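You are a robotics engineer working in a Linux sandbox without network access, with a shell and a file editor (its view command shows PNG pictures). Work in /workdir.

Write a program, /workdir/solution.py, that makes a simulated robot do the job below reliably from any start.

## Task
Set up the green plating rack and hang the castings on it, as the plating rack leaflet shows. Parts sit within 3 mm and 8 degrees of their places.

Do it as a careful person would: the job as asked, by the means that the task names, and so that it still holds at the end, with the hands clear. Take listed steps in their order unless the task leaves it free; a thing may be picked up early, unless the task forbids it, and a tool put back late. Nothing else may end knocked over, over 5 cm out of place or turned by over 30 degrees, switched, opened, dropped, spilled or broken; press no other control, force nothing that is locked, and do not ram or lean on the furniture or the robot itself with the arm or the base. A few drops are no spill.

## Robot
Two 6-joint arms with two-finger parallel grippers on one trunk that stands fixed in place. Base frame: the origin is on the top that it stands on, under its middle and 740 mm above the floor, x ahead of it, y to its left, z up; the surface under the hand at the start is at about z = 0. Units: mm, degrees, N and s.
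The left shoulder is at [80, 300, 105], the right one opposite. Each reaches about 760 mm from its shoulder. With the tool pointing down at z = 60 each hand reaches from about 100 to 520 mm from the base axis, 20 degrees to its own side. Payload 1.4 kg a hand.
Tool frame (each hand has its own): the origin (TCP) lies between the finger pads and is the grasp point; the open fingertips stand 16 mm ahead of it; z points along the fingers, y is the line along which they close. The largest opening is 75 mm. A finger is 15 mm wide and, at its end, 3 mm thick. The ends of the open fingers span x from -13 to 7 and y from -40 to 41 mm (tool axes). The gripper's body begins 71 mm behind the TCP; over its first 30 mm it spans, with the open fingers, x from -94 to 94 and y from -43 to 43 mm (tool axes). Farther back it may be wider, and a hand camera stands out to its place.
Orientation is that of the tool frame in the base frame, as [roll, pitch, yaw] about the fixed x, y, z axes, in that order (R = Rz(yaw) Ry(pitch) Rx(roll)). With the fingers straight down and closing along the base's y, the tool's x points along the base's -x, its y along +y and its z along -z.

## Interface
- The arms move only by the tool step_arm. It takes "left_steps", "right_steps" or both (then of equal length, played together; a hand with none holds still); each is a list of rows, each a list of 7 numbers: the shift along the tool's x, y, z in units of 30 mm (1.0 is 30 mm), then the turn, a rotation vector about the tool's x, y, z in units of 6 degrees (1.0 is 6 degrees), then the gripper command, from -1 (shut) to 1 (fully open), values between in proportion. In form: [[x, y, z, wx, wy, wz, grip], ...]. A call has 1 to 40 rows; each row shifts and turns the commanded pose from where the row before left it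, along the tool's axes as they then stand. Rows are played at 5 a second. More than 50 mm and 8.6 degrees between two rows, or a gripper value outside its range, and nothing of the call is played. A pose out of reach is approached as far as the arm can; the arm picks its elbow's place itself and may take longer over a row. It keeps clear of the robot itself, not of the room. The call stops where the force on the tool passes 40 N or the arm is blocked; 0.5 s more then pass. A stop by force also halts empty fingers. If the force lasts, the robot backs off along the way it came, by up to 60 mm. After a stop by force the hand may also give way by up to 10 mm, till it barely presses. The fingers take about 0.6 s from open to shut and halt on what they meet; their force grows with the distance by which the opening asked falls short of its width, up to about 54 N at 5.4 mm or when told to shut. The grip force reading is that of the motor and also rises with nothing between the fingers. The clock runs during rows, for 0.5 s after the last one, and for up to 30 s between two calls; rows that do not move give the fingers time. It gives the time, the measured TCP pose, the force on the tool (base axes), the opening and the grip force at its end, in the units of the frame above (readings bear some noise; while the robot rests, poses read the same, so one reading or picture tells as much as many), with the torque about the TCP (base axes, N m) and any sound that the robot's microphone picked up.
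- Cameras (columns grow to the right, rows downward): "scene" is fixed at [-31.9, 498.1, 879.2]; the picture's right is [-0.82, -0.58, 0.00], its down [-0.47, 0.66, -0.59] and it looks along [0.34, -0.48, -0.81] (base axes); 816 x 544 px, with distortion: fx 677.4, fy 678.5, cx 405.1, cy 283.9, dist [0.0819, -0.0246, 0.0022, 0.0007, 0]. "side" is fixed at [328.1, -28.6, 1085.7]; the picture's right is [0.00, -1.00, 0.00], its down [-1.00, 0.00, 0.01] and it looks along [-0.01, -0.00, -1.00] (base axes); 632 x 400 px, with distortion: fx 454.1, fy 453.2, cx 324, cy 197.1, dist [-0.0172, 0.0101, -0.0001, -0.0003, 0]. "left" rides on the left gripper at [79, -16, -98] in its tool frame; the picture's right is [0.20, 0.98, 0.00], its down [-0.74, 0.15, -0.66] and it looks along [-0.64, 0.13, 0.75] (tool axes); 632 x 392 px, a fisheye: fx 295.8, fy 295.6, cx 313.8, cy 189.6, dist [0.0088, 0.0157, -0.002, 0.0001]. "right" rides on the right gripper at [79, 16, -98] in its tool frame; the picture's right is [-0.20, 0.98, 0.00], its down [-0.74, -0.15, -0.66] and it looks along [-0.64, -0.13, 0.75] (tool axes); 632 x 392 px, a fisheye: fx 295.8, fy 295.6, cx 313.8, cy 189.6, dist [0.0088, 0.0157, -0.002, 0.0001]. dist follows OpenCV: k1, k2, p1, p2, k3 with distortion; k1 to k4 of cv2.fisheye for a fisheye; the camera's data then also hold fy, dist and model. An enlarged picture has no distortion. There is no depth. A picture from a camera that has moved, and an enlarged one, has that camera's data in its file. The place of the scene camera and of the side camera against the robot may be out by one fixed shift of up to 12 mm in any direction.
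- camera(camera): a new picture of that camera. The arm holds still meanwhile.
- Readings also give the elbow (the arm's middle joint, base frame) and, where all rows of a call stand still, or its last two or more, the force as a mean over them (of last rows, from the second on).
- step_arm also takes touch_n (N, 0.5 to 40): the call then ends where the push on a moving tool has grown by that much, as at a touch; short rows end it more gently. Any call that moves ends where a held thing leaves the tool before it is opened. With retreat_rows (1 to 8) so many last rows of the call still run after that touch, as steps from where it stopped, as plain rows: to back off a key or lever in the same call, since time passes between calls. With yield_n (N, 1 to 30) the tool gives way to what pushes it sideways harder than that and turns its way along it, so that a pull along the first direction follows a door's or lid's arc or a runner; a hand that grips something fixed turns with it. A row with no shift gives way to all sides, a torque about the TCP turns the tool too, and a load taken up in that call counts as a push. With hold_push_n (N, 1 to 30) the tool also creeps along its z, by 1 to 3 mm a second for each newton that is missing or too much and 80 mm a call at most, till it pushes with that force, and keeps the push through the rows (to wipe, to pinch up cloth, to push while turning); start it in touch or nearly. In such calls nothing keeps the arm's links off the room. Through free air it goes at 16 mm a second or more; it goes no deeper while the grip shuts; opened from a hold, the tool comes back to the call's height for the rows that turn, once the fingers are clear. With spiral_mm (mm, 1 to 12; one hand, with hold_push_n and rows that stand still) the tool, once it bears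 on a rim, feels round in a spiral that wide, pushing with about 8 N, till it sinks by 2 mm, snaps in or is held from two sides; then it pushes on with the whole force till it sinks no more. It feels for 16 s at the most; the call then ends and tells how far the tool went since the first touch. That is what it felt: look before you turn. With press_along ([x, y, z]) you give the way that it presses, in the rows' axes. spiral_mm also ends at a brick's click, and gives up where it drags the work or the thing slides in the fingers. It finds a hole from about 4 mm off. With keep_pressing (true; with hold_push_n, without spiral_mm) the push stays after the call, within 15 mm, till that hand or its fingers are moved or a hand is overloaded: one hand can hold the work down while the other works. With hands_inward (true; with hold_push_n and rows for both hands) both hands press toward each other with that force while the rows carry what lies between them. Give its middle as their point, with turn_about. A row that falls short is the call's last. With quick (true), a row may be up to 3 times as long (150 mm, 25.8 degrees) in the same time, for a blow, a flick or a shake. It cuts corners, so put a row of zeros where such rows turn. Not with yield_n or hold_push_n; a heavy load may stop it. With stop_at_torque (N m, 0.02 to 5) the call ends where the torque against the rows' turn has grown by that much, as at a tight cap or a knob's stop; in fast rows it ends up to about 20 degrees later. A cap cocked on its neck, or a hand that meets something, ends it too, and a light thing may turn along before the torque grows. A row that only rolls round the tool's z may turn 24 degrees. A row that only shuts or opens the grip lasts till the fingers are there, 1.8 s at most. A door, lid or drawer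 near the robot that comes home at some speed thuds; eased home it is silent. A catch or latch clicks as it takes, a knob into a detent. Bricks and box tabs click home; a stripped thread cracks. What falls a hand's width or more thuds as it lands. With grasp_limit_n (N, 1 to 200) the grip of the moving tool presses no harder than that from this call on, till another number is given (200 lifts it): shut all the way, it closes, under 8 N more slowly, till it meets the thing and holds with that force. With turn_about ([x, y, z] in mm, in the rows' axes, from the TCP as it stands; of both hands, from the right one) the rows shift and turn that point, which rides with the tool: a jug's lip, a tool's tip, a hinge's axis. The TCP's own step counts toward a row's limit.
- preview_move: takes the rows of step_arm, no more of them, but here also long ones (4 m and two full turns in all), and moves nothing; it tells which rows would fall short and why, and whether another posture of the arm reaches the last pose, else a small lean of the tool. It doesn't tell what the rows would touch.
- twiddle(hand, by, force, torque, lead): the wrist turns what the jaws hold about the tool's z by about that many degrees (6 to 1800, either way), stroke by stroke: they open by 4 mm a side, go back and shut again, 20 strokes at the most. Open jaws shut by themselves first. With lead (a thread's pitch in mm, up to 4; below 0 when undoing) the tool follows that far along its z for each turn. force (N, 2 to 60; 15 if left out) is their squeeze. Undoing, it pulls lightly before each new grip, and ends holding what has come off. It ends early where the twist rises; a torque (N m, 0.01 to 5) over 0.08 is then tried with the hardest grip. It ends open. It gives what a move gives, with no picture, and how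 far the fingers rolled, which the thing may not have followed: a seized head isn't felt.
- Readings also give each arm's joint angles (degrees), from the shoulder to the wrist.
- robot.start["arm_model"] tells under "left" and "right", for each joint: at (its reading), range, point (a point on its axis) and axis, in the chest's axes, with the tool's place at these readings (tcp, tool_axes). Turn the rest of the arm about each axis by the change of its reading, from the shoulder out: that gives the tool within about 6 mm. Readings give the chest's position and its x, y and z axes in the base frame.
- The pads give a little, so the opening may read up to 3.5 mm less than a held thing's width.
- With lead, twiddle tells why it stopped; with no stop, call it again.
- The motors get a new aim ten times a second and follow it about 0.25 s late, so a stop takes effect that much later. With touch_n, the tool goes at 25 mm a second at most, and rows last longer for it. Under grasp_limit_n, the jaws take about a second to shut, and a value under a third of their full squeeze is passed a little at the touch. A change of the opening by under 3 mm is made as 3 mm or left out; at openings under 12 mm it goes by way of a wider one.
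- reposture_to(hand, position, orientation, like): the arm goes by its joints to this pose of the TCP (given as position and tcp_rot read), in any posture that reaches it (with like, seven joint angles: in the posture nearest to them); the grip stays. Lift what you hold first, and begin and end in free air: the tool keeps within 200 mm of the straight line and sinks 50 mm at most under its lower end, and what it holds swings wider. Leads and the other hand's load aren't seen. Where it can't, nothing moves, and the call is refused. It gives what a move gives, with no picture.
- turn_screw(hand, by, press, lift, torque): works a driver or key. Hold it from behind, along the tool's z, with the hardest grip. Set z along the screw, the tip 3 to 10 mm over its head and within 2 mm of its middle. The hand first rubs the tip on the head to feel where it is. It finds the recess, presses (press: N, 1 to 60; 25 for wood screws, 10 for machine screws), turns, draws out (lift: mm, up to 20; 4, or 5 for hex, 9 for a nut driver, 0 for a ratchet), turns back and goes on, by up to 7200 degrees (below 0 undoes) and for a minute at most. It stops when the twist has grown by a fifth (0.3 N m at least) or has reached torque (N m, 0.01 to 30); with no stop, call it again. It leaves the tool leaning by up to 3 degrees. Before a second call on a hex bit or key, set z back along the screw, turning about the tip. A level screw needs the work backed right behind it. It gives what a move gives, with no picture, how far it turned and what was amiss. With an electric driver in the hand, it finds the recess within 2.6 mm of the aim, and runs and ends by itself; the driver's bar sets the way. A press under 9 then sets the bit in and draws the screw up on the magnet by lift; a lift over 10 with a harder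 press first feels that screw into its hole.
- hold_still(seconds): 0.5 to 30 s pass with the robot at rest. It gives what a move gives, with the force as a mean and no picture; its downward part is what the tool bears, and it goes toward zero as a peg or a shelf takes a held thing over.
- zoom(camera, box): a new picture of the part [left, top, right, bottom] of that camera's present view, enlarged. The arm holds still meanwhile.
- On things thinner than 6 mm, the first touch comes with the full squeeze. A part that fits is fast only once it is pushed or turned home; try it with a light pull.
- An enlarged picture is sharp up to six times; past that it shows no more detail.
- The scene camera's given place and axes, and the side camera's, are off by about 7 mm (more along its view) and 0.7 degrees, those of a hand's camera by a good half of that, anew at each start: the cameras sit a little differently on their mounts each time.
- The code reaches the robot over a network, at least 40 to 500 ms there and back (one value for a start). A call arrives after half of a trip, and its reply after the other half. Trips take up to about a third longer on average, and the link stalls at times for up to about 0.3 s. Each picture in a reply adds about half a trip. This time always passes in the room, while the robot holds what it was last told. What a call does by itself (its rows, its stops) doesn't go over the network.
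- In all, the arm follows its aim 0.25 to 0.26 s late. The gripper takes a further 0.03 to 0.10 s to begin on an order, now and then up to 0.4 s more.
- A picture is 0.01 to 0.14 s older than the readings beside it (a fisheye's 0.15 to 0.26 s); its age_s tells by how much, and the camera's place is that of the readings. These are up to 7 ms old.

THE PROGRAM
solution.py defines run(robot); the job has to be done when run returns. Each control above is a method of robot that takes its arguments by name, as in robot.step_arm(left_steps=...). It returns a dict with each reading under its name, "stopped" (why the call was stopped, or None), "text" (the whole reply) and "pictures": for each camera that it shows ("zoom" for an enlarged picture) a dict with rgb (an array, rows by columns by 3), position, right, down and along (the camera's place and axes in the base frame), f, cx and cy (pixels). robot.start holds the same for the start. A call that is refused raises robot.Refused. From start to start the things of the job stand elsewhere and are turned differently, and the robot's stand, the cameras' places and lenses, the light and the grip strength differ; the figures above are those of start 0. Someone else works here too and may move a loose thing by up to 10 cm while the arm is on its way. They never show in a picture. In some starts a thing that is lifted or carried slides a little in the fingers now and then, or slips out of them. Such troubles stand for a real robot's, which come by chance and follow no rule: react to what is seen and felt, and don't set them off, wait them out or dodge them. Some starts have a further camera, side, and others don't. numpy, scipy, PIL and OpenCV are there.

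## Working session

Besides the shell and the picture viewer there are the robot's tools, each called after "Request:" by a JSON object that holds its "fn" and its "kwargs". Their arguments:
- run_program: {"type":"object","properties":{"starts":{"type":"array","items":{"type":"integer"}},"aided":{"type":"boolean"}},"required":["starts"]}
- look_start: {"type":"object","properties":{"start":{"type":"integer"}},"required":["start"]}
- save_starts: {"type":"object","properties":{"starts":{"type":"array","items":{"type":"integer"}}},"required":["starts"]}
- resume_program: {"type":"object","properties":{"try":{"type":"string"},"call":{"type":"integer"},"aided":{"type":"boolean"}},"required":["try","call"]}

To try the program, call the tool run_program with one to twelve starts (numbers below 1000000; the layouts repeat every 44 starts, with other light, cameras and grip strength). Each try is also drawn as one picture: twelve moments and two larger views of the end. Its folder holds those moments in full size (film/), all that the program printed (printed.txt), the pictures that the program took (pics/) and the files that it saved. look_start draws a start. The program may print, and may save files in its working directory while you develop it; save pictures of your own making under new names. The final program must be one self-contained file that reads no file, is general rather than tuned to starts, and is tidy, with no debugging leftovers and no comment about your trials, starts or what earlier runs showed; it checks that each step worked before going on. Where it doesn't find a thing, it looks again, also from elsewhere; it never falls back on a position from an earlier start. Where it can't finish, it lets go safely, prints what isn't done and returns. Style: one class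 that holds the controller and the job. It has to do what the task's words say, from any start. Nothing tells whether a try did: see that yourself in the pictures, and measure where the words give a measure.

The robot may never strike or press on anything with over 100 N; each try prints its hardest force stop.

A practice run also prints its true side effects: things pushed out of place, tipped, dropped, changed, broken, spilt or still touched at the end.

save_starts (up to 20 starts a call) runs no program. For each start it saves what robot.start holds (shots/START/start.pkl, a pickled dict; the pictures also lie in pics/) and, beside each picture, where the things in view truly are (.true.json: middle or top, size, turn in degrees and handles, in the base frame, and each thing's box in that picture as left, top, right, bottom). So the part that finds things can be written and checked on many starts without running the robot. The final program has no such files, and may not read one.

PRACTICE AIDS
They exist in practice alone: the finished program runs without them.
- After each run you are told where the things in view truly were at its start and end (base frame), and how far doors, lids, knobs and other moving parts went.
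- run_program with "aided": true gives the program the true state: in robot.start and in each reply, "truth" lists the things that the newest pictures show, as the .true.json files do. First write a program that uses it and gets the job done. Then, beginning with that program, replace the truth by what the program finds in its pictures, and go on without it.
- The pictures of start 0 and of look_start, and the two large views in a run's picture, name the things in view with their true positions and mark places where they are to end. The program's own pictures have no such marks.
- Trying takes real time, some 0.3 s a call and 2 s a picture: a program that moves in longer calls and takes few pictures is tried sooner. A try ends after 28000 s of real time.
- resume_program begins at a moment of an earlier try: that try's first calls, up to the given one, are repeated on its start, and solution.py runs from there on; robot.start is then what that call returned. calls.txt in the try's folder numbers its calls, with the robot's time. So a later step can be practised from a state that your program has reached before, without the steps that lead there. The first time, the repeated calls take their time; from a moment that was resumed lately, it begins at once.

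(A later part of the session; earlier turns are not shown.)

View /workdir/runs/076_start585/film.png

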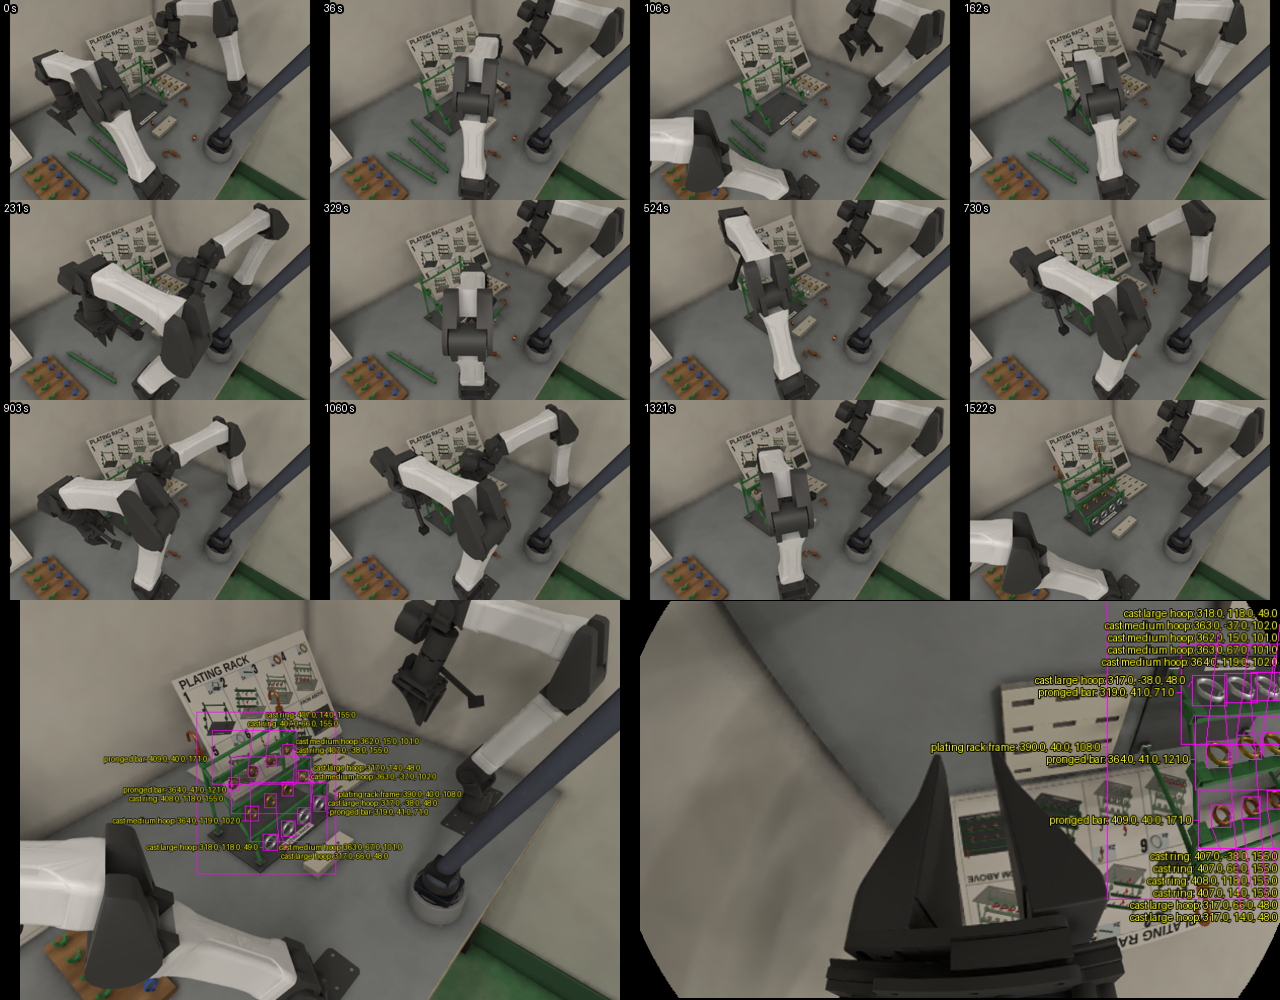

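```bash
cd /workdir && cp -r src old/src_076 && cat ed.py | head -20; cat > e1.py <<'EOF'
from ed import rep, span
rep("""                arm.in_step, self.busy = False, None
""","""                self.take_as_aim(arm, arm.q, 6.)
                self.busy = None
""")
rep('''    def get_in_step(self, arm, afresh=False):
        """Gives the arm a command that is known exactly, since rows only count from the last one and drift."""
        if arm.in_step and not afresh:
            return
        aim, doubt = np.clip(arm.q, LOWEST + .5, HIGHEST - .5), 0.
''','''    @staticmethod
    def take_as_aim(arm, q, doubt):
        arm.aim, arm.in_step, arm.lag = q, doubt == 0, np.r_[arm.lag[:-3], 0, 0, 0]
        arm.lag_cov[-3:], arm.lag_cov[:, -3:] = 0, 0
        arm.lag_cov[-3:, -3:] = doubt ** 2 * np.eye(3)

    def get_in_step(self, arm, afresh=False):
        """Gives the arm a command that is known exactly, since rows only count from the last one and drift."""
        if arm.in_step and not afresh:
            return
        aim = np.clip(arm.q, LOWEST + .5, HIGHEST - .5)
''')
rep('''        try:
            self.read(self.robot.reposture_to(hand=arm.name, position=pose[:3, 3].tolist(),
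                                              orientation=turned.tolist(), like=arm.told))
        except self.robot.Refused:
            if arm.in_step:
                return
            doubt = 6.
        arm.aim, arm.in_step, arm.lag = aim, True, np.r_[arm.lag[:-3], 0, 0, 0]
        arm.lag_cov[-3:], arm.lag_cov[:, -3:] = 0, 0
        arm.lag_cov[-3:, -3:] = doubt ** 2 * np.eye(3)
''','''        with contextlib.suppress(self.robot.Refused):  # it is in a narrow place, and asks again at its next move
            self.read(self.robot.reposture_to(hand=arm.name, position=pose[:3, 3].tolist(),
                                              orientation=turned.tolist(), like=arm.told))
            self.take_as_aim(arm, aim, 0.)
''')
rep("import functools\n","import contextlib\nimport functools\n")
rep('''        """The distances from these balls to the table, the walls, the clutter, the balls `others` and each thing."""''',
    '''        """The distances from these balls to the balls `others`, the table, the walls, the clutter and each thing."""''')
rep('''        gaps = [(balls[:, 2] - balls[:, 3]).min(), (sides - balls[:, 3]).min(),
                *(self.clutter_gap(balls, sheer) for sheer in range(1 + cautious)),
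                (cdist(balls[:, :3], others[:, :3]) - balls[:, 3:] - others[:, 3]).min(initial=enough)]
''','''        gaps = [(cdist(balls[:, :3], others[:, :3]) - balls[:, 3:] - others[:, 3]).min(initial=enough),
                (balls[:, 2] - balls[:, 3]).min(), (sides - balls[:, 3]).min(),
                *(self.clutter_gap(balls, sheer) for sheer in range(1 + cautious))]
''')
rep('''        end_gaps = [self.gaps_at(arm, q, others, cautious) for q in ends]
''','''        end_gaps = [self.gaps_at(arm, q, others, cautious) for q in ends]
        if end_gaps[1][0] < 10 - self.arm_room:  # the other arm is at the goal
            return None
''')
rep('''            self.attempt(self.park, self.other(arm), -50 * arm.side, None, False)
''','''            room = self.room_for(arm, self.tool_pose(arm, goal))
            self.attempt(self.park, self.other(arm), -50 * arm.side, room, False)
''')
rep('''        arm.came_by = [arm.q] + path
        self.drive(arm, path, 24. if arm.held else 36.)
''','''        arm.came_by = [arm.q] + path
        for _ in range(8):  # rows go astray over a long way while the command is not known
            self.get_in_step(arm)
            if not arm.in_step and path:
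                share = 40 / max(40, norm((path[0] - arm.q) * REACH))
                self.drive(arm, [arm.q + share * (path[0] - arm.q)], 15., free=False)
                path = path[int(share):]
        self.drive(arm, path or [goal], 24. if arm.held else 36.)
''')
EOF
python3 e1.py; python3 chk.py; sed -n 1,30p src/p0.py
cat > t13.py <<'EOF'
NOSIDE=False;MAXBAD=12
def main(j):
    for n in j.fixed: j.overview(n)
    for a in j.arms: j.attempt(j.raise_arm,a)
    j.get_ready()
    l,r=j.arms
    gis=j.get_in_step
    def g(arm,afresh=False):
        was=arm.in_step;gis(arm,afresh)
        if not was: L('  INSTEP',arm.name,arm.in_step)
    j.get_in_step=g
    j.travel(r,PARKED+[-5,0,0,0,0,0]);home=l.q.copy()
    goal=np.array([-75.2,55,30.1,55.6,0,101.])
    L('GOAL',j.tool_pose(l,goal)[:3,3])
    ok=j.attempt(j.travel,l,goal);L('TRAVEL',ok,l.q,r.q,j.gaps_at(l,l.q,j.robot_balls([r]),False)[0])
    j.attempt(j.travel,l,home);j.attempt(j.travel,r,PARKED+[-5,0,0,0,0,0])
    j.attempt(j.travel,l,np.array([-45,45,30.1,55.6,0,101.]))
    ok=j.attempt(j.drive,l,[np.array([-78,52,30.1,55.6,0,101.])],12.);L('DRIVE',ok,l.q,r.q)
    ok=j.attempt(j.travel,l,home);L('BACK',ok,l.q-home,l.in_step)
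EOF
./mk.sh t13.py
```

```text
import glob
def rep(a,b,n=1):
    hit=[f for f in glob.glob('/workdir/src/*') if a in open(f).read()]
    assert len(hit)==1,(len(hit),a[:70]);s=open(hit[0]).read();assert n==0 or s.count(a)==n,(s.count(a),a[:70]);open(hit[0],'w').write(s.replace(a,b))
def span(a,z,b):
    hit=[f for f in glob.glob('/workdir/src/p*') if a in open(f).read()];assert len(hit)==1,(len(hit),a[:70])
    s=open(hit[0]).read();assert s.count(a)==1,a;i=s.index(a);j=s.index(z,i+1) if z else len(s);open(hit[0],'w').write(s[:i]+b+s[j:])
undefined set() unused set()
{'setback'} unused {'_'}
"""Sets up the plating rack: three bars, twelve castings and two hooks.

Every thing is found by fitting the outline of its shape to enlarged pictures.  The rack's frame doubles as the
gauge by which the arms and the cameras are calibrated.  Lengths are in mm, angles in degrees, poses are 4 x 4.
"""
import contextlib
import functools
import itertools
from types import SimpleNamespace as Bag

import cv2
import numpy as np
from numpy.linalg import inv, norm
from scipy import ndimage
from scipy.sparse.csgraph import dijkstra
from scipy.spatial import ConvexHull
from scipy.spatial.distance import cdist
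from scipy.spatial.transform import Rotation

# ---------------------------------------------------------------- poses and kinematics

UP = np.array([0., 0., 1.])
JOINTS = [((60, 300, 104.9), 2), ((20, 0, 0), 1), ((0, 0, 264), 1), ((-60, 0, 245), 1), ((0, 0, 74), 0),
          ((0, 0, 0), 2)]  # each joint's offset from the one before, and its axis
TCP = np.array([44, 0, 166.27])
LOWEST = np.array([-148., -88, 25, -88, -84, -118])
HIGHEST = np.array([148., 118, 175, 88, 84, 118])


def unit(v):
2837 solution.py
```

```bash
cd /workdir && cat > e1.py <<'EOF'
from ed import rep, span
rep("self.take_as_aim(arm, arm.q, 6.)","self.take_as_aim(arm, arm.q)")
rep('''    def take_as_aim(arm, q, doubt):
''','''    def take_as_aim(arm, q, doubt=6.):
        """Notes that the arm's command is at these joint readings, to within `doubt` mm."""
''')
rep('''    def raise_arm(self, arm):
''','''    def raise_arm(self, arm):
        self.take_as_aim(arm, arm.q)
''')
EOF
python3 e1.py; python3 chk.py; ./mk.sh t13.py
```

```text
undefined set() unused set()
{'setback'} unused {'_'}
2839 solution.py
```

Request:
{"fn": "run_program", "kwargs": {"starts": [577,585], "aided": true}}

```text
start 577: the program crashed; ended at 169 s after 53 calls; force stops 0; side effects: none; picture: runs/080_start577/film.png
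truly, at the start (base frame, mm): plating rack frame middle [367.0, 85.0, 108.0], turned -92.0 degrees; pronged bar middle [393.0, 256.0, 9.0], turned -175.0 degrees; pronged bar middle [263.0, 324.0, 9.0], turned 2.0 degrees; pronged bar middle [450.0, 404.0, 9.0], turned 174.0 degrees; cast ring middle [239.0, -228.0, 12.0], turned -157.0 degrees; cast ring middle [461.0, -271.0, 12.0], turned 84.0 degrees; cast ring middle [429.0, -308.0, 12.0], turned -90.0 degrees; cast ring middle [291.0, -256.0, 12.0], turned -158.0 degrees; cast medium hoop middle [301.0, -145.0, 20.0], turned -91.0 degrees; cast medium hoop middle [341.0, -146.0, 20.0], turned -91.0 degrees; cast medium hoop middle [381.0, -147.0, 20.0], turned -91.0 degrees; cast medium hoop middle [421.0, -148.0, 20.0], turned -91.0 degrees; cast large hoop middle [302.0, -89.0, 23.0], turned -91.0 degrees; cast large hoop middle [342.0, -90.0, 23.0], turned -91.0 degrees; cast large hoop middle [382.0, -91.0, 23.0], turned -91.0 degrees; cast large hoop middle [422.0, -92.0, 23.0], turned -91.0 degrees
truly, at the end (base frame, mm): plating rack frame middle [367.0, 85.0, 108.0], turned -92.0 degrees; pronged bar middle [393.0, 256.0, 9.0], turned -175.0 degrees; pronged bar middle [263.0, 324.0, 9.0], turned 2.0 degrees; pronged bar middle [450.0, 404.0, 9.0], turned 174.0 degrees; cast ring middle [239.0, -228.0, 12.0], turned -157.0 degrees; cast ring middle [461.0, -271.0, 12.0], turned 84.0 degrees; cast ring middle [429.0, -308.0, 12.0], turned -90.0 degrees; cast ring middle [291.0, -256.0, 12.0], turned -158.0 degrees; cast medium hoop middle [301.0, -145.0, 20.0], turned -91.0 degrees; cast medium hoop middle [341.0, -146.0, 20.0], turned -91.0 degrees; cast medium hoop middle [381.0, -147.0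, 20.0], turned -91.0 degrees; cast medium hoop middle [421.0, -148.0, 20.0], turned -91.0 degrees; cast large hoop middle [302.0, -89.0, 23.0], turned -91.0 degrees; cast large hoop middle [342.0, -90.0, 23.0], turned -91.0 degrees; cast large hoop middle [382.0, -91.0, 23.0], turned -91.0 degrees; cast large hoop middle [422.0, -92.0, 23.0], turned -91.0 degrees
Traceback (most recent call last):
  File "solution.py", line 2820, in run
    finally: L('TIME',D.tm);j.dump();sys.stdout.write(' '.join(f'{s.kind[0]}{"%.1f/%.0f"%j.seat_miss(s) if s.thing else "-"}' for s in j.seats))
                            ~~~~~~^^
  File "solution.py", line 2805, in dump
    pickle.dump(dict(fits=D.fits,mv=D.mv,st=st,truth=getattr(D,'truth',None)),open('dbg.pkl','wb'))
    ~~~~~~~~~~~^^^^^^^^^^^^^^^^^^^^^^^^^^^^^^^^^^^^^^^^^^^^^^^^^^^^^^^^^^^^^^^^^^^^^^^^^^^^^^^^^^^^
AttributeError: Can't get local object 'main.<locals>.g'

start 585: the program crashed; ended at 171 s after 54 calls; force stops 0; side effects: none; picture: runs/080_start585/film.png
truly, at the start (base frame, mm): plating rack frame middle [390.0, 40.0, 108.0], turned -90.0 degrees; pronged bar middle [381.0, 210.0, 9.0], turned -4.0 degrees; pronged bar middle [309.0, 270.0, 9.0], turned -1.0 degrees; pronged bar middle [311.0, 342.0, 9.0], turned 9.0 degrees; cast ring middle [379.0, -356.0, 12.0], turned 168.0 degrees; cast ring middle [278.0, 57.0, 12.0], turned -22.0 degrees; cast ring middle [96.0, 10.0, 12.0], turned -81.0 degrees; cast ring middle [303.0, -248.0, 12.0], turned 55.0 degrees; cast medium hoop middle [340.0, -197.0, 20.0], turned -93.0 degrees; cast medium hoop middle [380.0, -199.0, 20.0], turned -93.0 degrees; cast medium hoop middle [420.0, -201.0, 20.0], turned -93.0 degrees; cast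 medium hoop middle [460.0, -203.0, 20.0], turned -93.0 degrees; cast large hoop middle [342.0, -141.0, 23.0], turned -93.0 degrees; cast large hoop middle [382.0, -143.0, 23.0], turned -93.0 degrees; cast large hoop middle [422.0, -145.0, 23.0], turned -93.0 degrees; cast large hoop middle [462.0, -147.0, 23.0], turned -93.0 degrees
truly, at the end (base frame, mm): plating rack frame middle [390.0, 40.0, 108.0], turned -90.0 degrees; pronged bar middle [381.0, 210.0, 9.0], turned -4.0 degrees; pronged bar middle [309.0, 270.0, 9.0], turned -1.0 degrees; pronged bar middle [311.0, 342.0, 9.0], turned 9.0 degrees; cast ring middle [379.0, -356.0, 12.0], turned 168.0 degrees; cast ring middle [278.0, 57.0, 12.0], turned -22.0 degrees; cast ring middle [96.0, 10.0, 12.0], turned -81.0 degrees; cast ring middle [303.0, -248.0, 12.0], turned 55.0 degrees; cast medium hoop middle [340.0, -197.0, 20.0], turned -93.0 degrees; cast medium hoop middle [380.0, -199.0, 20.0], turned -93.0 degrees; cast medium hoop middle [420.0, -201.0, 20.0], turned -93.0 degrees; cast medium hoop middle [460.0, -203.0, 20.0], turned -93.0 degrees; cast large hoop middle [342.0, -141.0, 23.0], turned -93.0 degrees; cast large hoop middle [382.0, -143.0, 23.0], turned -93.0 degrees; cast large hoop middle [422.0, -145.0, 23.0], turned -93.0 degrees; cast large hoop middle [462.0, -147.0, 23.0], turned -93.0 degrees
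Traceback (most recent call last):
  File "solution.py", line 2820, in run
    finally: L('TIME',D.tm);j.dump();sys.stdout.write(' '.join(f'{s.kind[0]}{"%.1f/%.0f"%j.seat_miss(s) if s.thing else "-"}' for s in j.seats))
                            ~~~~~~^^
  File "solution.py", line 2805, in dump
    pickle.dump(dict(fits=D.fits,mv=D.mv,st=st,truth=getattr(D,'truth',None)),open('dbg.pkl','wb'))
    ~~~~~~~~~~~^^^^^^^^^^^^^^^^^^^^^^^^^^^^^^^^^^^^^^^^^^^^^^^^^^^^^^^^^^^^^^^^^^^^^^^^^^^^^^^^^^^^
AttributeError: Can't get local object 'main.<locals>.g'
```

```bash
cd /workdir && cp old/final_076.py solution.py; sed -i "s/not in('robot','lenses','drive')/not in('robot','lenses','drive','get_in_step')/" src/dbg.txt; for s in 577 585; do sed -n '/GOAL/,$p' runs/080_start$s/log.txt | cut -c1-230; done
```

```text
[42 98s/55] GOAL [ 288.13 -281.43  136.44]
[42 98s/55] travel left
[42 98s/55] travel right
[45 119s/65] TRAVEL True [-75.13  55.67  28.7   56.23  -0.3  100.99] [-20.11 -25.08  84.9   79.98  -0.29  -0.1 ] -18.624528680445927
[45 119s/65] travel left
[47 136s/73] travel right
[48 138s/74] travel left
[52 165s/86] DRIVE True [-69.71  51.09  29.38  57.98  -9.6   97.6 ] [ -5.81 -25.56 111.75  91.37  10.42   0.3 ]
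[52 165s/86] travel left
[53 169s/88]   text step_arm ['left hand out of reach, approached as far as the arm can: row 10 (row 10: the arm would meet the other arm; short by 7.0 mm and 1.0 degrees)']
[53 169s/88] !! travel the left arm stopped: a row fell short
[53 169s/88] PRINT the left arm stopped: a row fell short 
[53 169s/88] BACK False [-161.66   45.46  -41.89  -18.46  -18.53   93.81] False
[53 169s/88] TIME {'zoom': array([22.  , 15.75]), 'reposture_to': array([2.  , 0.94]), 'step_arm': array([29.  , 62.59])}
[43 105s/58] GOAL [ 271.7  -296.53  146.27]
[43 105s/58] travel left
[43 105s/58] travel right
[46 123s/66] TRAVEL True [-75.48  54.9   30.91  55.31  -0.2  100.6 ] [-35.22 -25.14  84.94  79.98   0.32   0.5 ] 3.3750502657030523
[46 123s/66] travel left
[48 140s/73] travel right
[49 143s/75] travel left
[53 168s/86] DRIVE True [-68.67  51.    28.4   58.41 -10.71  98.5 ] [ -6.81 -26.11 111.73  89.83   7.31  -1.6 ]
[53 168s/86] travel left
[54 171s/88]   text step_arm ['left hand out of reach, approached as far as the arm can: row 10 (row 10: the arm would meet the other arm; short by 15.0 mm and 1.0 degrees)']
[54 171s/88] !! travel the left arm stopped: a row fell short
[54 171s/88] PRINT the left arm stopped: a row fell short 
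[54 171s/88] BACK False [-130.89   14.13    0.65  -20.3   -20.79   95.71] False
[54 171s/88] TIME {'zoom': array([22.  , 15.34]), 'reposture_to': array([2.  , 0.92]), 'step_arm': array([30.  , 65.07])}
```

```bash
cd /workdir && cat > g1.py <<'EOF'
import glob,pickle,sys,numpy as np,types
src=''.join(open(f'src/p{i}.py').read() for i in range(6));exec(src)
out=[]
for f in sorted(glob.glob('runs/0[5-7]*/dbg.pkl'))[::2]:
    try: d=pickle.load(open(f,'rb'))
    except Exception as e: continue
    j=PlatingRackJob.__new__(PlatingRackJob);vars(j).update(d['st']);j.arm_room=30;A={a.name:a for a in j.arms};seen=set();g=[]
    for a in j.arms: a.held=None;a.trim=np.eye(4)
    for m in d['mv']:
        if m[0]=='drive':
            a=A[m[1]];a.q=m[6];seen.add(m[1])
            if len(seen)==2 and m[7]>20:
                b=j.body_balls(a,a.q,j.tool_pose(a),30);o=j.robot_balls([j.other(a)]);g.append((cdist(b[:,:3],o[:,:3])-b[:,3:]-o[:,3]).min())
    out.append((round(min(g,default=99)),f[5:-8],len(g)))
print(len(out),sum(o[2] for o in out),sorted(out)[:12])
EOF
timeout 400 python3 g1.py
```

```text
47 3174 [(-46, '055_start160', 97), (-27, '055_start157', 111), (-27, '057_start183', 134), (-22, '057_start218', 101), (-21, '053_start93', 107), (-15, '055_start152', 108), (-15, '057_start199', 108), (-14, '057_start211', 112), (-6, '053_start100', 101), (-4, '078_start585', 36), (3, '055_start154', 91), (6, '073_start0', 59)]
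```

```bash
cd /workdir && cat > g1.py <<'EOF'
import glob,pickle,sys,numpy as np,types
src=''.join(open(f'src/p{i}.py').read() for i in range(6));exec(src)
for f in sorted(glob.glob('runs/0[5-7]*/dbg.pkl')):
    try: d=pickle.load(open(f,'rb'))
    except Exception as e: continue
    j=PlatingRackJob.__new__(PlatingRackJob);vars(j).update(d['st']);j.arm_room=30;A={a.name:a for a in j.arms};seen=set();n=0
    for a in j.arms: a.held=None;a.trim=np.eye(4)
    for m in d['mv']:
        if m[0]=='drive':
            a=A[m[1]];a.q=m[6];seen.add(m[1])
            if len(seen)==2 and m[7]>20:
                n+=1;b=j.body_balls(a,a.q,j.tool_pose(a),30);o=j.robot_balls([j.other(a)]);G=(cdist(b[:,:3],o[:,:3])-b[:,3:]-o[:,3]);i,k=np.unravel_index(G.argmin(),G.shape)
                if G.min()<-10: print(f[5:-8],n,a.name,m[7],round(G.min()),'tool',j.tool_pose(a)[:3,3].round(),'other',j.tool_pose(j.other(a))[:3,3].round(),'balls',b[i].round(),o[k].round(),'miss',abs(m[4][-1]-m[6]).max().round(1))
EOF
timeout 500 python3 g1.py | cut -c1-200 | head -50; grep -n "def watch" -A48 src/p5.py | tail -14;  grep -n "self.travel(" src/p*.py | cut -c1-150
```

```text
053_start93 39 left 36.0 -10 tool [ 253. -213.   61.] other [ 284. -255.  317.] balls [ 208. -192.  275.   43.] [ 282. -215.  303.   50.] miss 0.4
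053_start93 44 left 36.0 -21 tool [ 305. -243.   63.] other [ 288. -316.  315.] balls [ 260. -220.  279.   43.] [ 297. -277.  301.   50.] miss 0.3
053_start93 57 left 36.0 -14 tool [ 305. -134.   71.] other [ 281. -256.  318.] balls [ 215. -207.  258.   43.] [ 280. -216.  304.   50.] miss 0.9
053_start94 46 left 36.0 -12 tool [ 283. -153.   70.] other [ 274. -281.  306.] balls [ 220. -214.  238.   43.] [ 275. -241.  290.   50.] miss 0.8
053_start99 67 left 36.0 -16 tool [ 168. -235.   71.] other [ 254. -330.  295.] balls [ 245. -221.  265.   43.] [ 268. -292.  281.   50.] miss 0.6
053_start99 74 left 36.0 -17 tool [ 169. -236.   73.] other [ 252. -331.  295.] balls [ 246. -221.  268.   43.] [ 267. -293.  280.   50.] miss 0.4
054_start110 29 right 36.0 -16 tool [251. 131.  57.] other [266. 306. 299.] balls [280. 196. 254.  43.] [271. 266. 283.  50.] miss 0.8
055_start151 62 left 36.0 -14 tool [ 166. -153.   67.] other [ 223. -263.  181.] balls [ 207. -183.  170.    6.] [ 219. -223.  166.   50.] miss 0.3
055_start152 53 left 36.0 -15 tool [ 274. -136.   74.] other [ 271. -266.  302.] balls [ 207. -198.  245.   43.] [ 268. -227.  286.   50.] miss 0.6
055_start157 48 left 36.0 -27 tool [ 286. -139.   71.] other [ 267. -263.  304.] balls [ 238. -199.  233.   43.] [ 265. -223.  288.   50.] miss 0.6
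055_start157 57 left 36.0 -21 tool [ 248. -139.   72.] other [ 266. -259.  302.] balls [ 214. -203.  236.   43.] [ 263. -219.  287.   50.] miss 0.7
055_start160 47 left 36.0 -46 tool [ 288. -147.   68.] other [ 231. -319.  181.] balls [ 221. -217.  232.   43.] [ 216. -250.  239.   37.] miss 0.5
057_start180 44 left 36.0 -24 tool [ 175. -235.   62.] other [ 274. -300.  306.] balls [ 227. -228.  258.   43.] [ 279. -261.  289.   50.] miss 0.6
057_start180 70 left 36.0 -12 tool [ 316. -128.   76.] other [ 272. -299.  306.] balls [ 256. -194.  248.   43.] [ 277. -260.  290.   50.] miss 1.0
057_start180 85 right 36.0 -12 tool [ 74. 156.  63.] other [270. 328. 305.] balls [ 64. 227. 146.   6.] [ 61. 300. 145.  80.] miss 0.4
057_start183 48 left 36.0 -20 tool [ 280. -262.   59.] other [ 270. -327.  306.] balls [ 286. -224.  259.   43.] [ 283. -289.  291.   50.] miss 0.3
057_start183 58 left 36.0 -17 tool [ 136. -211.   61.] other [ 270. -272.  306.] balls [ 220. -211.  240.   43.] [ 272. -232.  292.   50.] miss 0.7
057_start183 67 left 36.0 -27 tool [ 295. -152.   73.] other [ 271. -270.  307.] balls [ 233. -212.  242.   43.] [ 273. -230.  292.   50.] miss 0.7
057_start185 41 left 36.0 -26 tool [ 213. -231.   61.] other [ 269. -280.  304.] balls [ 222. -195.  270.   43.] [ 268. -241.  286.   50.] miss 0.7
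057_start185 78 left 36.0 -12 tool [ 320. -146.   75.] other [ 266. -333.  304.] balls [ 254. -226.  252.   43.] [ 276. -296.  286.   50.] miss 0.8
057_start199 48 right 24.0 -15 tool [ 214. -145.   63.] other [299. 112. 232.] balls [242.  23. 177.  43.] [273.  82. 217.  50.] miss 0.2
057_start208 54 left 36.0 -18 tool [ 305. -148.   70.] other [ 270. -304.  300.] balls [ 242. -207.  248.   43.] [ 274. -264.  283.   50.] miss 0.5
057_start208 97 right 36.0 -25 tool [ 76. 133.  65.] other [269. 316. 302.] balls [ 81. 224. 258.  43.] [ 25. 297. 225.  80.] miss 0.7
057_start211 57 left 36.0 -14 tool [ 273. -149.   72.] other [ 273. -265.  301.] balls [ 214. -205.  237.   43.] [ 272. -225.  287.   50.] miss 0.7
057_start218 51 left 36.0 -22 tool [ 276. -153.   73.] other [ 266. -283.  299.] balls [ 220. -208.  242.   43.] [ 267. -243.  282.   50.] miss 0.8
073_start15 49 right 36.0 -12 tool [259. 206.  68.] other [217. 319. 179.] balls [218. 236. 171.   6.] [220. 279. 163.  50.] miss 0.5
240-        if best is not idle.q:
241-            self.travel(idle, best)
242-
243-    def sight_at_rack(self, arm, thing, free=False):
244-        """Measures a part against the rack: across its line of sight with this hand, and along it with the other."""
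245-        shape = CLOSE_UPS[thing.kind]
246-        self.carry_along()
247-        try:
248-            side_view = self.sight_rack(self.other(arm), thing.pose[:3, 3])
249-            side_pose = inv(self.rack.pose) @ side_view.pose
250-        except Setback:
251-            side_view = None
252-        view = self.sight_rack(arm)
253-        expected = thing.pose
src/p3.py:536:            self.travel(arm, goal, insist=insist)
src/p4.py:229:                self.travel(arm, q, 75)
src/p4.py:254:            self.travel(arm, q, 75)
src/p5.py:241:            self.travel(idle, best)
src/p5.py:302:        self.travel(arm, self.solve(arm, way()[0]), grasp.width + SPARE_OPENING[on_rack])
src/p5.py:394:        self.travel(arm, self.solve(arm, frame(z=25 / len(swing)) @ swing[0]))
src/p5.py:486:            self.travel(arm, self.solve(arm, way[0]))
src/p5.py:553:        self.travel(choice.arm, self.solve(choice.arm, self.way_in(seat.kind, choice.tool, True)[0]),
```

```bash
cd /workdir && cat > e1.py <<'EOF'
from ed import rep, span
rep('''        if end_gaps[1][0] < 10 - self.arm_room:  # the other arm is at the goal
            return None
''','')
rep('''        """Joint readings that lead to the goal clear of everything, or None."""
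        others = self.robot_balls([self.other(arm)])
''','''        """Joint readings that lead to the goal clear of everything, or None."""
        idle = self.other(arm)
        if self.gaps_at(arm, goal, self.body_balls(idle, idle.q, self.tool_pose(idle), idle.opening, 0), False)[0] < 4:
            return None
        others = self.robot_balls([idle])
''')
EOF
python3 e1.py; python3 chk.py; cat > t13.py <<'EOF'
NOSIDE=False;MAXBAD=12
def main(j):
    for n in j.fixed: j.overview(n)
    for a in j.arms: j.attempt(j.raise_arm,a)
    j.get_ready()
    l,r=j.arms
    gis=j.get_in_step
    def g(arm,afresh=False):
        was=arm.in_step;gis(arm,afresh)
        if not was: L('  INSTEP',arm.name,arm.in_step)
    j.get_in_step=g
    j.travel(r,PARKED+[-5,0,0,0,0,0]);home=l.q.copy()
    goal=np.array([-75.2,55,30.1,55.6,0,101.])
    L('GOAL',j.tool_pose(l,goal)[:3,3])
    ok=j.attempt(j.travel,l,goal);L('TRAVEL',ok,l.q,r.q,j.gaps_at(l,l.q,j.robot_balls([r]),False)[0])
    j.attempt(j.travel,l,home);j.attempt(j.travel,r,PARKED+[-5,0,0,0,0,0])
    j.attempt(j.travel,l,np.array([-45,45,30.1,55.6,0,101.]))
    ok=j.attempt(j.drive,l,[np.array([-76,49,30.1,55.6,0,101.])],12.);L('DRIVE',ok,l.q,r.q)
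    ok=j.attempt(j.travel,l,home,tries=5);L('BACK',ok,l.q-home,l.in_step)
EOF
./mk.sh t13.py
```

```text
undefined set() unused set()
{'setback'} unused {'_'}
2840 solution.py
```

Request:
{"fn": "run_program", "kwargs": {"starts": [577,585], "aided": true}}

```text
start 577: the program ran to its end; ended at 187 s after 55 calls; force stops 0; side effects: none; picture: runs/081_start577/film.png
truly, at the start (base frame, mm): plating rack frame middle [367.0, 85.0, 108.0], turned -92.0 degrees; pronged bar middle [393.0, 256.0, 9.0], turned -175.0 degrees; pronged bar middle [263.0, 324.0, 9.0], turned 2.0 degrees; pronged bar middle [450.0, 404.0, 9.0], turned 174.0 degrees; cast ring middle [239.0, -228.0, 12.0], turned -157.0 degrees; cast ring middle [461.0, -271.0, 12.0], turned 84.0 degrees; cast ring middle [429.0, -308.0, 12.0], turned -90.0 degrees; cast ring middle [291.0, -256.0, 12.0], turned -158.0 degrees; cast medium hoop middle [301.0, -145.0, 20.0], turned -91.0 degrees; cast medium hoop middle [341.0, -146.0, 20.0], turned -91.0 degrees; cast medium hoop middle [381.0, -147.0, 20.0], turned -91.0 degrees; cast medium hoop middle [421.0, -148.0, 20.0], turned -91.0 degrees; cast large hoop middle [302.0, -89.0, 23.0], turned -91.0 degrees; cast large hoop middle [342.0, -90.0, 23.0], turned -91.0 degrees; cast large hoop middle [382.0, -91.0, 23.0], turned -91.0 degrees; cast large hoop middle [422.0, -92.0, 23.0], turned -91.0 degrees
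truly, at the end (base frame, mm): plating rack frame middle [367.0, 85.0, 108.0], turned -92.0 degrees; pronged bar middle [393.0, 256.0, 9.0], turned -175.0 degrees; pronged bar middle [263.0, 324.0, 9.0], turned 2.0 degrees; pronged bar middle [450.0, 404.0, 9.0], turned 174.0 degrees; cast ring middle [239.0, -228.0, 12.0], turned -157.0 degrees; cast ring middle [461.0, -271.0, 12.0], turned 84.0 degrees; cast ring middle [429.0, -308.0, 12.0], turned -90.0 degrees; cast ring middle [291.0, -256.0, 12.0], turned -158.0 degrees; cast medium hoop middle [301.0, -145.0, 20.0], turned -91.0 degrees; cast medium hoop middle [341.0, -146.0, 20.0], turned -91.0 degrees; cast medium hoop middle [381.0, -147.0, 20.0], turned -91.0 degrees; cast medium hoop middle [421.0, -148.0, 20.0], turned -91.0 degrees; cast large hoop middle [302.0, -89.0, 23.0], turned -91.0 degrees; cast large hoop middle [342.0, -90.0, 23.0], turned -91.0 degrees; cast large hoop middle [382.0, -91.0, 23.0], turned -91.0 degrees; cast large hoop middle [422.0, -92.0, 23.0], turned -91.0 degrees
b- b- b- r- r- r- r- m- m- m- m- l- l- l- l- h- h-

start 585: the program ran to its end; ended at 177 s after 66 calls; force stops 0; side effects: none; picture: runs/081_start585/film.png
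truly, at the start (base frame, mm): plating rack frame middle [390.0, 40.0, 108.0], turned -90.0 degrees; pronged bar middle [381.0, 210.0, 9.0], turned -4.0 degrees; pronged bar middle [309.0, 270.0, 9.0], turned -1.0 degrees; pronged bar middle [311.0, 342.0, 9.0], turned 9.0 degrees; cast ring middle [379.0, -356.0, 12.0], turned 168.0 degrees; cast ring middle [278.0, 57.0, 12.0], turned -22.0 degrees; cast ring middle [96.0, 10.0, 12.0], turned -81.0 degrees; cast ring middle [303.0, -248.0, 12.0], turned 55.0 degrees; cast medium hoop middle [340.0, -197.0, 20.0], turned -93.0 degrees; cast medium hoop middle [380.0, -199.0, 20.0], turned -93.0 degrees; cast medium hoop middle [420.0, -201.0, 20.0], turned -93.0 degrees; cast medium hoop middle [460.0, -203.0, 20.0], turned -93.0 degrees; cast large hoop middle [342.0, -141.0, 23.0], turned -93.0 degrees; cast large hoop middle [382.0, -143.0, 23.0], turned -93.0 degrees; cast large hoop middle [422.0, -145.0, 23.0], turned -93.0 degrees; cast large hoop middle [462.0, -147.0, 23.0], turned -93.0 degrees
truly, at the end (base frame, mm): plating rack frame middle [390.0, 40.0, 108.0], turned -90.0 degrees; pronged bar middle [381.0, 210.0, 9.0], turned -4.0 degrees; pronged bar middle [309.0, 270.0, 9.0], turned -1.0 degrees; pronged bar middle [311.0, 342.0, 9.0], turned 9.0 degrees; cast ring middle [379.0, -356.0, 12.0], turned 168.0 degrees; cast ring middle [278.0, 57.0, 12.0], turned -22.0 degrees; cast ring middle [96.0, 10.0, 12.0], turned -81.0 degrees; cast ring middle [303.0, -248.0, 12.0], turned 55.0 degrees; cast medium hoop middle [340.0, -197.0, 20.0], turned -93.0 degrees; cast medium hoop middle [380.0, -199.0, 20.0], turned -93.0 degrees; cast medium hoop middle [420.0, -201.0, 20.0], turned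 -93.0 degrees; cast medium hoop middle [460.0, -203.0, 20.0], turned -93.0 degrees; cast large hoop middle [342.0, -141.0, 23.0], turned -93.0 degrees; cast large hoop middle [382.0, -143.0, 23.0], turned -93.0 degrees; cast large hoop middle [422.0, -145.0, 23.0], turned -93.0 degrees; cast large hoop middle [462.0, -147.0, 23.0], turned -93.0 degrees
b- b- b- r- r- r- r- m- m- m- m- l- l- l- l- h- h-
```

```bash
cd /workdir && cp old/final_076.py solution.py; for s in 577 585; do sed -n '/GOAL/,$p' runs/081_start$s/log.txt | cut -c1-230; done
```

```text
[42 98s/57] GOAL [ 287.92 -281.12  133.99]
[42 98s/57] travel left
[42 98s/57] travel right
[45 120s/68] TRAVEL True [-75.4   55.44  29.31  56.19  -0.3  100.8 ] [-20.   -25.22  84.82  80.03  -0.1   -0.2 ] -18.697991572803417
[45 120s/68] travel left
[48 139s/77] travel right
[49 142s/78] travel left
[53 169s/90] DRIVE True [-68.8   49.91  27.61  59.71  -9.    98.3 ] [ -5.41 -26.09 111.2   90.58   7.71   0.7 ]
[53 169s/90] travel left
[55 186s/97] BACK True [ 0.57  0.04 -0.33  0.11  0.21  0.1 ] True
[55 186s/97] TIME {'zoom': array([22. , 17.3]), 'reposture_to': array([2.  , 1.08]), 'step_arm': array([31.  , 72.14])}
[43 104s/62] GOAL [ 271.26 -296.59  146.51]
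[43 104s/62] travel left
[43 104s/62] travel right
[46 123s/70] TRAVEL True [-75.39  54.53  32.61  54.7    0.2  100.7 ] [-34.74 -24.95  84.76  79.9   -0.07   0.09] 5.169495112034724
[46 123s/70] travel left
[48 140s/78] travel right
[49 144s/79] travel left
[53 168s/90] DRIVE True [-70.84  48.5   28.6   56.51  -5.79  99.7 ] [ -6.01 -25.19 111.2   85.58   3.61  -0.  ]
[53 168s/90] travel left
[54 170s/92]   text step_arm ['left hand out of reach, approached as far as the arm can: row 9 (row 9: the arm would meet the other arm; short by 12.0 mm and 2.0 degrees)']
[54 170s/92] !! travel the left arm stopped: a row fell short
[54 170s/92] PRINT the left arm stopped: a row fell short 
[54 170s/92] travel left
[54 170s/93]   INSTEP left False
[54 170s/93]   INSTEP left False
[55 172s/94]   text step_arm ['left hand out of reach, approached as far as the arm can: row 2 (row 2: the arm would meet the other arm; short by 6.0 mm and 0.0 degrees)']
[55 172s/94] !! travel the left arm stopped: a row fell short
[55 172s/94] PRINT the left arm stopped: a row fell short 
[55 172s/94] travel left
[55 172s/94]   INSTEP left False
[55 172s/94]   INSTEP left False
[56 173s/95]   text step_arm ['left hand out of reach, approached as far as the arm can: row 2 (row 2: the arm would meet the other arm; short by 5.0 mm and 0.0 degrees)']
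[56 173s/95] !! travel the left arm stopped: a row fell short
[56 173s/95] PRINT the left arm stopped: a row fell short 
[56 173s/95] travel left
[56 173s/96]   INSTEP left False
[56 173s/96]   INSTEP left False
[57 175s/96]   text step_arm ['left hand out of reach, approached as far as the arm can: row 2 (row 2: the arm would meet the other arm; short by 5.0 mm and 0.0 degrees)']
[57 175s/96] !! travel the left arm stopped: a row fell short
[57 175s/96] PRINT the left arm stopped: a row fell short 
[57 175s/96] travel left
[57 175s/97]   INSTEP left False
[57 175s/97]   INSTEP left False
[58 177s/97]   text step_arm ['left hand out of reach, approached as far as the arm can: row 2 (row 2: the arm would meet the other arm; short by 6.0 mm and 0.0 degrees)']
[58 177s/97] !! travel the left arm stopped: a row fell short
[58 177s/97] PRINT the left arm stopped: a row fell short 
[58 177s/97] BACK False [-130.69   12.8    -1.37  -23.26   -6.81   99.2 ] False
[58 177s/97] TIME {'zoom': array([22.  , 17.33]), 'reposture_to': array([2.  , 1.06]), 'step_arm': array([34.  , 69.74])}
```

```bash
cd /workdir && cat > t13.py <<'EOF'
NOSIDE=False;MAXBAD=12
def main(j):
    for n in j.fixed: j.overview(n)
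    for a in j.arms: j.attempt(j.raise_arm,a)
    j.get_ready()
    D.refuse=0;gis,lift,travel=Dbg.get_in_step,Dbg.lift,Dbg.travel
    def g(s,arm,afresh=False):
        was=arm.in_step
        if not was and D.refuse: D.refuse-=1
        else: gis(s,arm,afresh)
        if not was: L('  INSTEP',arm.name,arm.in_step)
    def li(s,arm):
        lift(s,arm);s.take_as_aim(arm,arm.q);D.refuse=4+2*len(s.tries)
    def tr(s,arm,goal,*a,**k):
        was=arm.in_step;travel(s,arm,goal,*a,**k)
        if not was: L('  ARRIVED',(s.tool_pose(arm)-s.tool_pose(arm,goal))[:3,3])
    Dbg.get_in_step,Dbg.lift,Dbg.travel=g,li,tr
    j.complete(j.seats[:3])
EOF
./mk.sh t13.py
```

```text
2839 solution.py
```

Request:
{"fn": "run_program", "kwargs": {"starts": [577,585], "aided": true}}

```text
start 577: the program ran to its end; ended at 563 s after 280 calls; force stops 0; side effects: none; picture: runs/082_start577/film.png
truly, at the start (base frame, mm): plating rack frame middle [367.0, 85.0, 108.0], turned -92.0 degrees; pronged bar middle [393.0, 256.0, 9.0], turned -175.0 degrees; pronged bar middle [263.0, 324.0, 9.0], turned 2.0 degrees; pronged bar middle [450.0, 404.0, 9.0], turned 174.0 degrees; cast ring middle [239.0, -228.0, 12.0], turned -157.0 degrees; cast ring middle [461.0, -271.0, 12.0], turned 84.0 degrees; cast ring middle [429.0, -308.0, 12.0], turned -90.0 degrees; cast ring middle [291.0, -256.0, 12.0], turned -158.0 degrees; cast medium hoop middle [301.0, -145.0, 20.0], turned -91.0 degrees; cast medium hoop middle [341.0, -146.0, 20.0], turned -91.0 degrees; cast medium hoop middle [381.0, -147.0, 20.0], turned -91.0 degrees; cast medium hoop middle [421.0, -148.0, 20.0], turned -91.0 degrees; cast large hoop middle [302.0, -89.0, 23.0], turned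 -91.0 degrees; cast large hoop middle [342.0, -90.0, 23.0], turned -91.0 degrees; cast large hoop middle [382.0, -91.0, 23.0], turned -91.0 degrees; cast large hoop middle [422.0, -92.0, 23.0], turned -91.0 degrees
truly, at the end (base frame, mm): plating rack frame middle [367.0, 85.0, 108.0], turned -92.0 degrees; pronged bar middle [386.0, 84.0, 171.0], turned -92.0 degrees; pronged bar middle [340.0, 87.0, 121.0], turned -92.0 degrees; pronged bar middle [296.0, 88.0, 71.0], turned -92.0 degrees; cast ring middle [239.0, -228.0, 12.0], turned -157.0 degrees; cast ring middle [461.0, -271.0, 12.0], turned 84.0 degrees; cast ring middle [429.0, -308.0, 12.0], turned -90.0 degrees; cast ring middle [291.0, -256.0, 12.0], turned -158.0 degrees; cast medium hoop middle [301.0, -145.0, 20.0], turned -91.0 degrees; cast medium hoop middle [341.0, -146.0, 20.0], turned -91.0 degrees; cast medium hoop middle [381.0, -147.0, 20.0], turned -91.0 degrees; cast medium hoop middle [421.0, -148.0, 20.0], turned -91.0 degrees; cast large hoop middle [302.0, -89.0, 23.0], turned -91.0 degrees; cast large hoop middle [342.0, -90.0, 23.0], turned -91.0 degrees; cast large hoop middle [382.0, -91.0, 23.0], turned -91.0 degrees; cast large hoop middle [422.0, -92.0, 23.0], turned -91.0 degrees
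b0.9/1 b0.6/1 b0.7/1 r- r- r- r- m- m- m- m- l- l- l- l- h- h-

start 585: the program ran to its end; ended at 509 s after 247 calls; force stops 0; side effects: none; picture: runs/082_start585/film.png
truly, at the start (base frame, mm): plating rack frame middle [390.0, 40.0, 108.0], turned -90.0 degrees; pronged bar middle [381.0, 210.0, 9.0], turned -4.0 degrees; pronged bar middle [309.0, 270.0, 9.0], turned -1.0 degrees; pronged bar middle [311.0, 342.0, 9.0], turned 9.0 degrees; cast ring middle [379.0, -356.0, 12.0], turned 168.0 degrees; cast ring middle [278.0, 57.0, 12.0], turned -22.0 degrees; cast ring middle [96.0, 10.0, 12.0], turned -81.0 degrees; cast ring middle [303.0, -248.0, 12.0], turned 55.0 degrees; cast medium hoop middle [340.0, -197.0, 20.0], turned -93.0 degrees; cast medium hoop middle [380.0, -199.0, 20.0], turned -93.0 degrees; cast medium hoop middle [420.0, -201.0, 20.0], turned -93.0 degrees; cast medium hoop middle [460.0, -203.0, 20.0], turned -93.0 degrees; cast large hoop middle [342.0, -141.0, 23.0], turned -93.0 degrees; cast large hoop middle [382.0, -143.0, 23.0], turned -93.0 degrees; cast large hoop middle [422.0, -145.0, 23.0], turned -93.0 degrees; cast large hoop middle [462.0, -147.0, 23.0], turned -93.0 degrees
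truly, at the end (base frame, mm): plating rack frame middle [390.0, 40.0, 108.0], turned -90.0 degrees; pronged bar middle [319.0, 41.0, 71.0], turned -90.0 degrees; pronged bar middle [364.0, 40.0, 121.0], turned -90.0 degrees; pronged bar middle [409.0, 39.0, 171.0], turned -90.0 degrees; cast ring middle [379.0, -356.0, 12.0], turned 168.0 degrees; cast ring middle [278.0, 57.0, 12.0], turned -22.0 degrees; cast ring middle [96.0, 10.0, 12.0], turned -81.0 degrees; cast ring middle [303.0, -248.0, 12.0], turned 55.0 degrees; cast medium hoop middle [340.0, -197.0, 20.0], turned -93.0 degrees; cast medium hoop middle [380.0, -199.0, 20.0], turned -93.0 degrees; cast medium hoop middle [420.0, -201.0, 20.0], turned -93.0 degrees; cast medium hoop middle [460.0, -203.0, 20.0], turned -93.0 degrees; cast large hoop middle [342.0, -141.0, 23.0], turned -93.0 degrees; cast large hoop middle [382.0, -143.0, 23.0], turned -93.0 degrees; cast large hoop middle [422.0, -145.0, 23.0], turned -93.0 degrees; cast large hoop middle [462.0, -147.0, 23.0], turned -93.0 degrees
b0.6/1 b0.2/0 b1.0/1 r- r- r- r- m- m- m- m- l- l- l- l- h- h-
```

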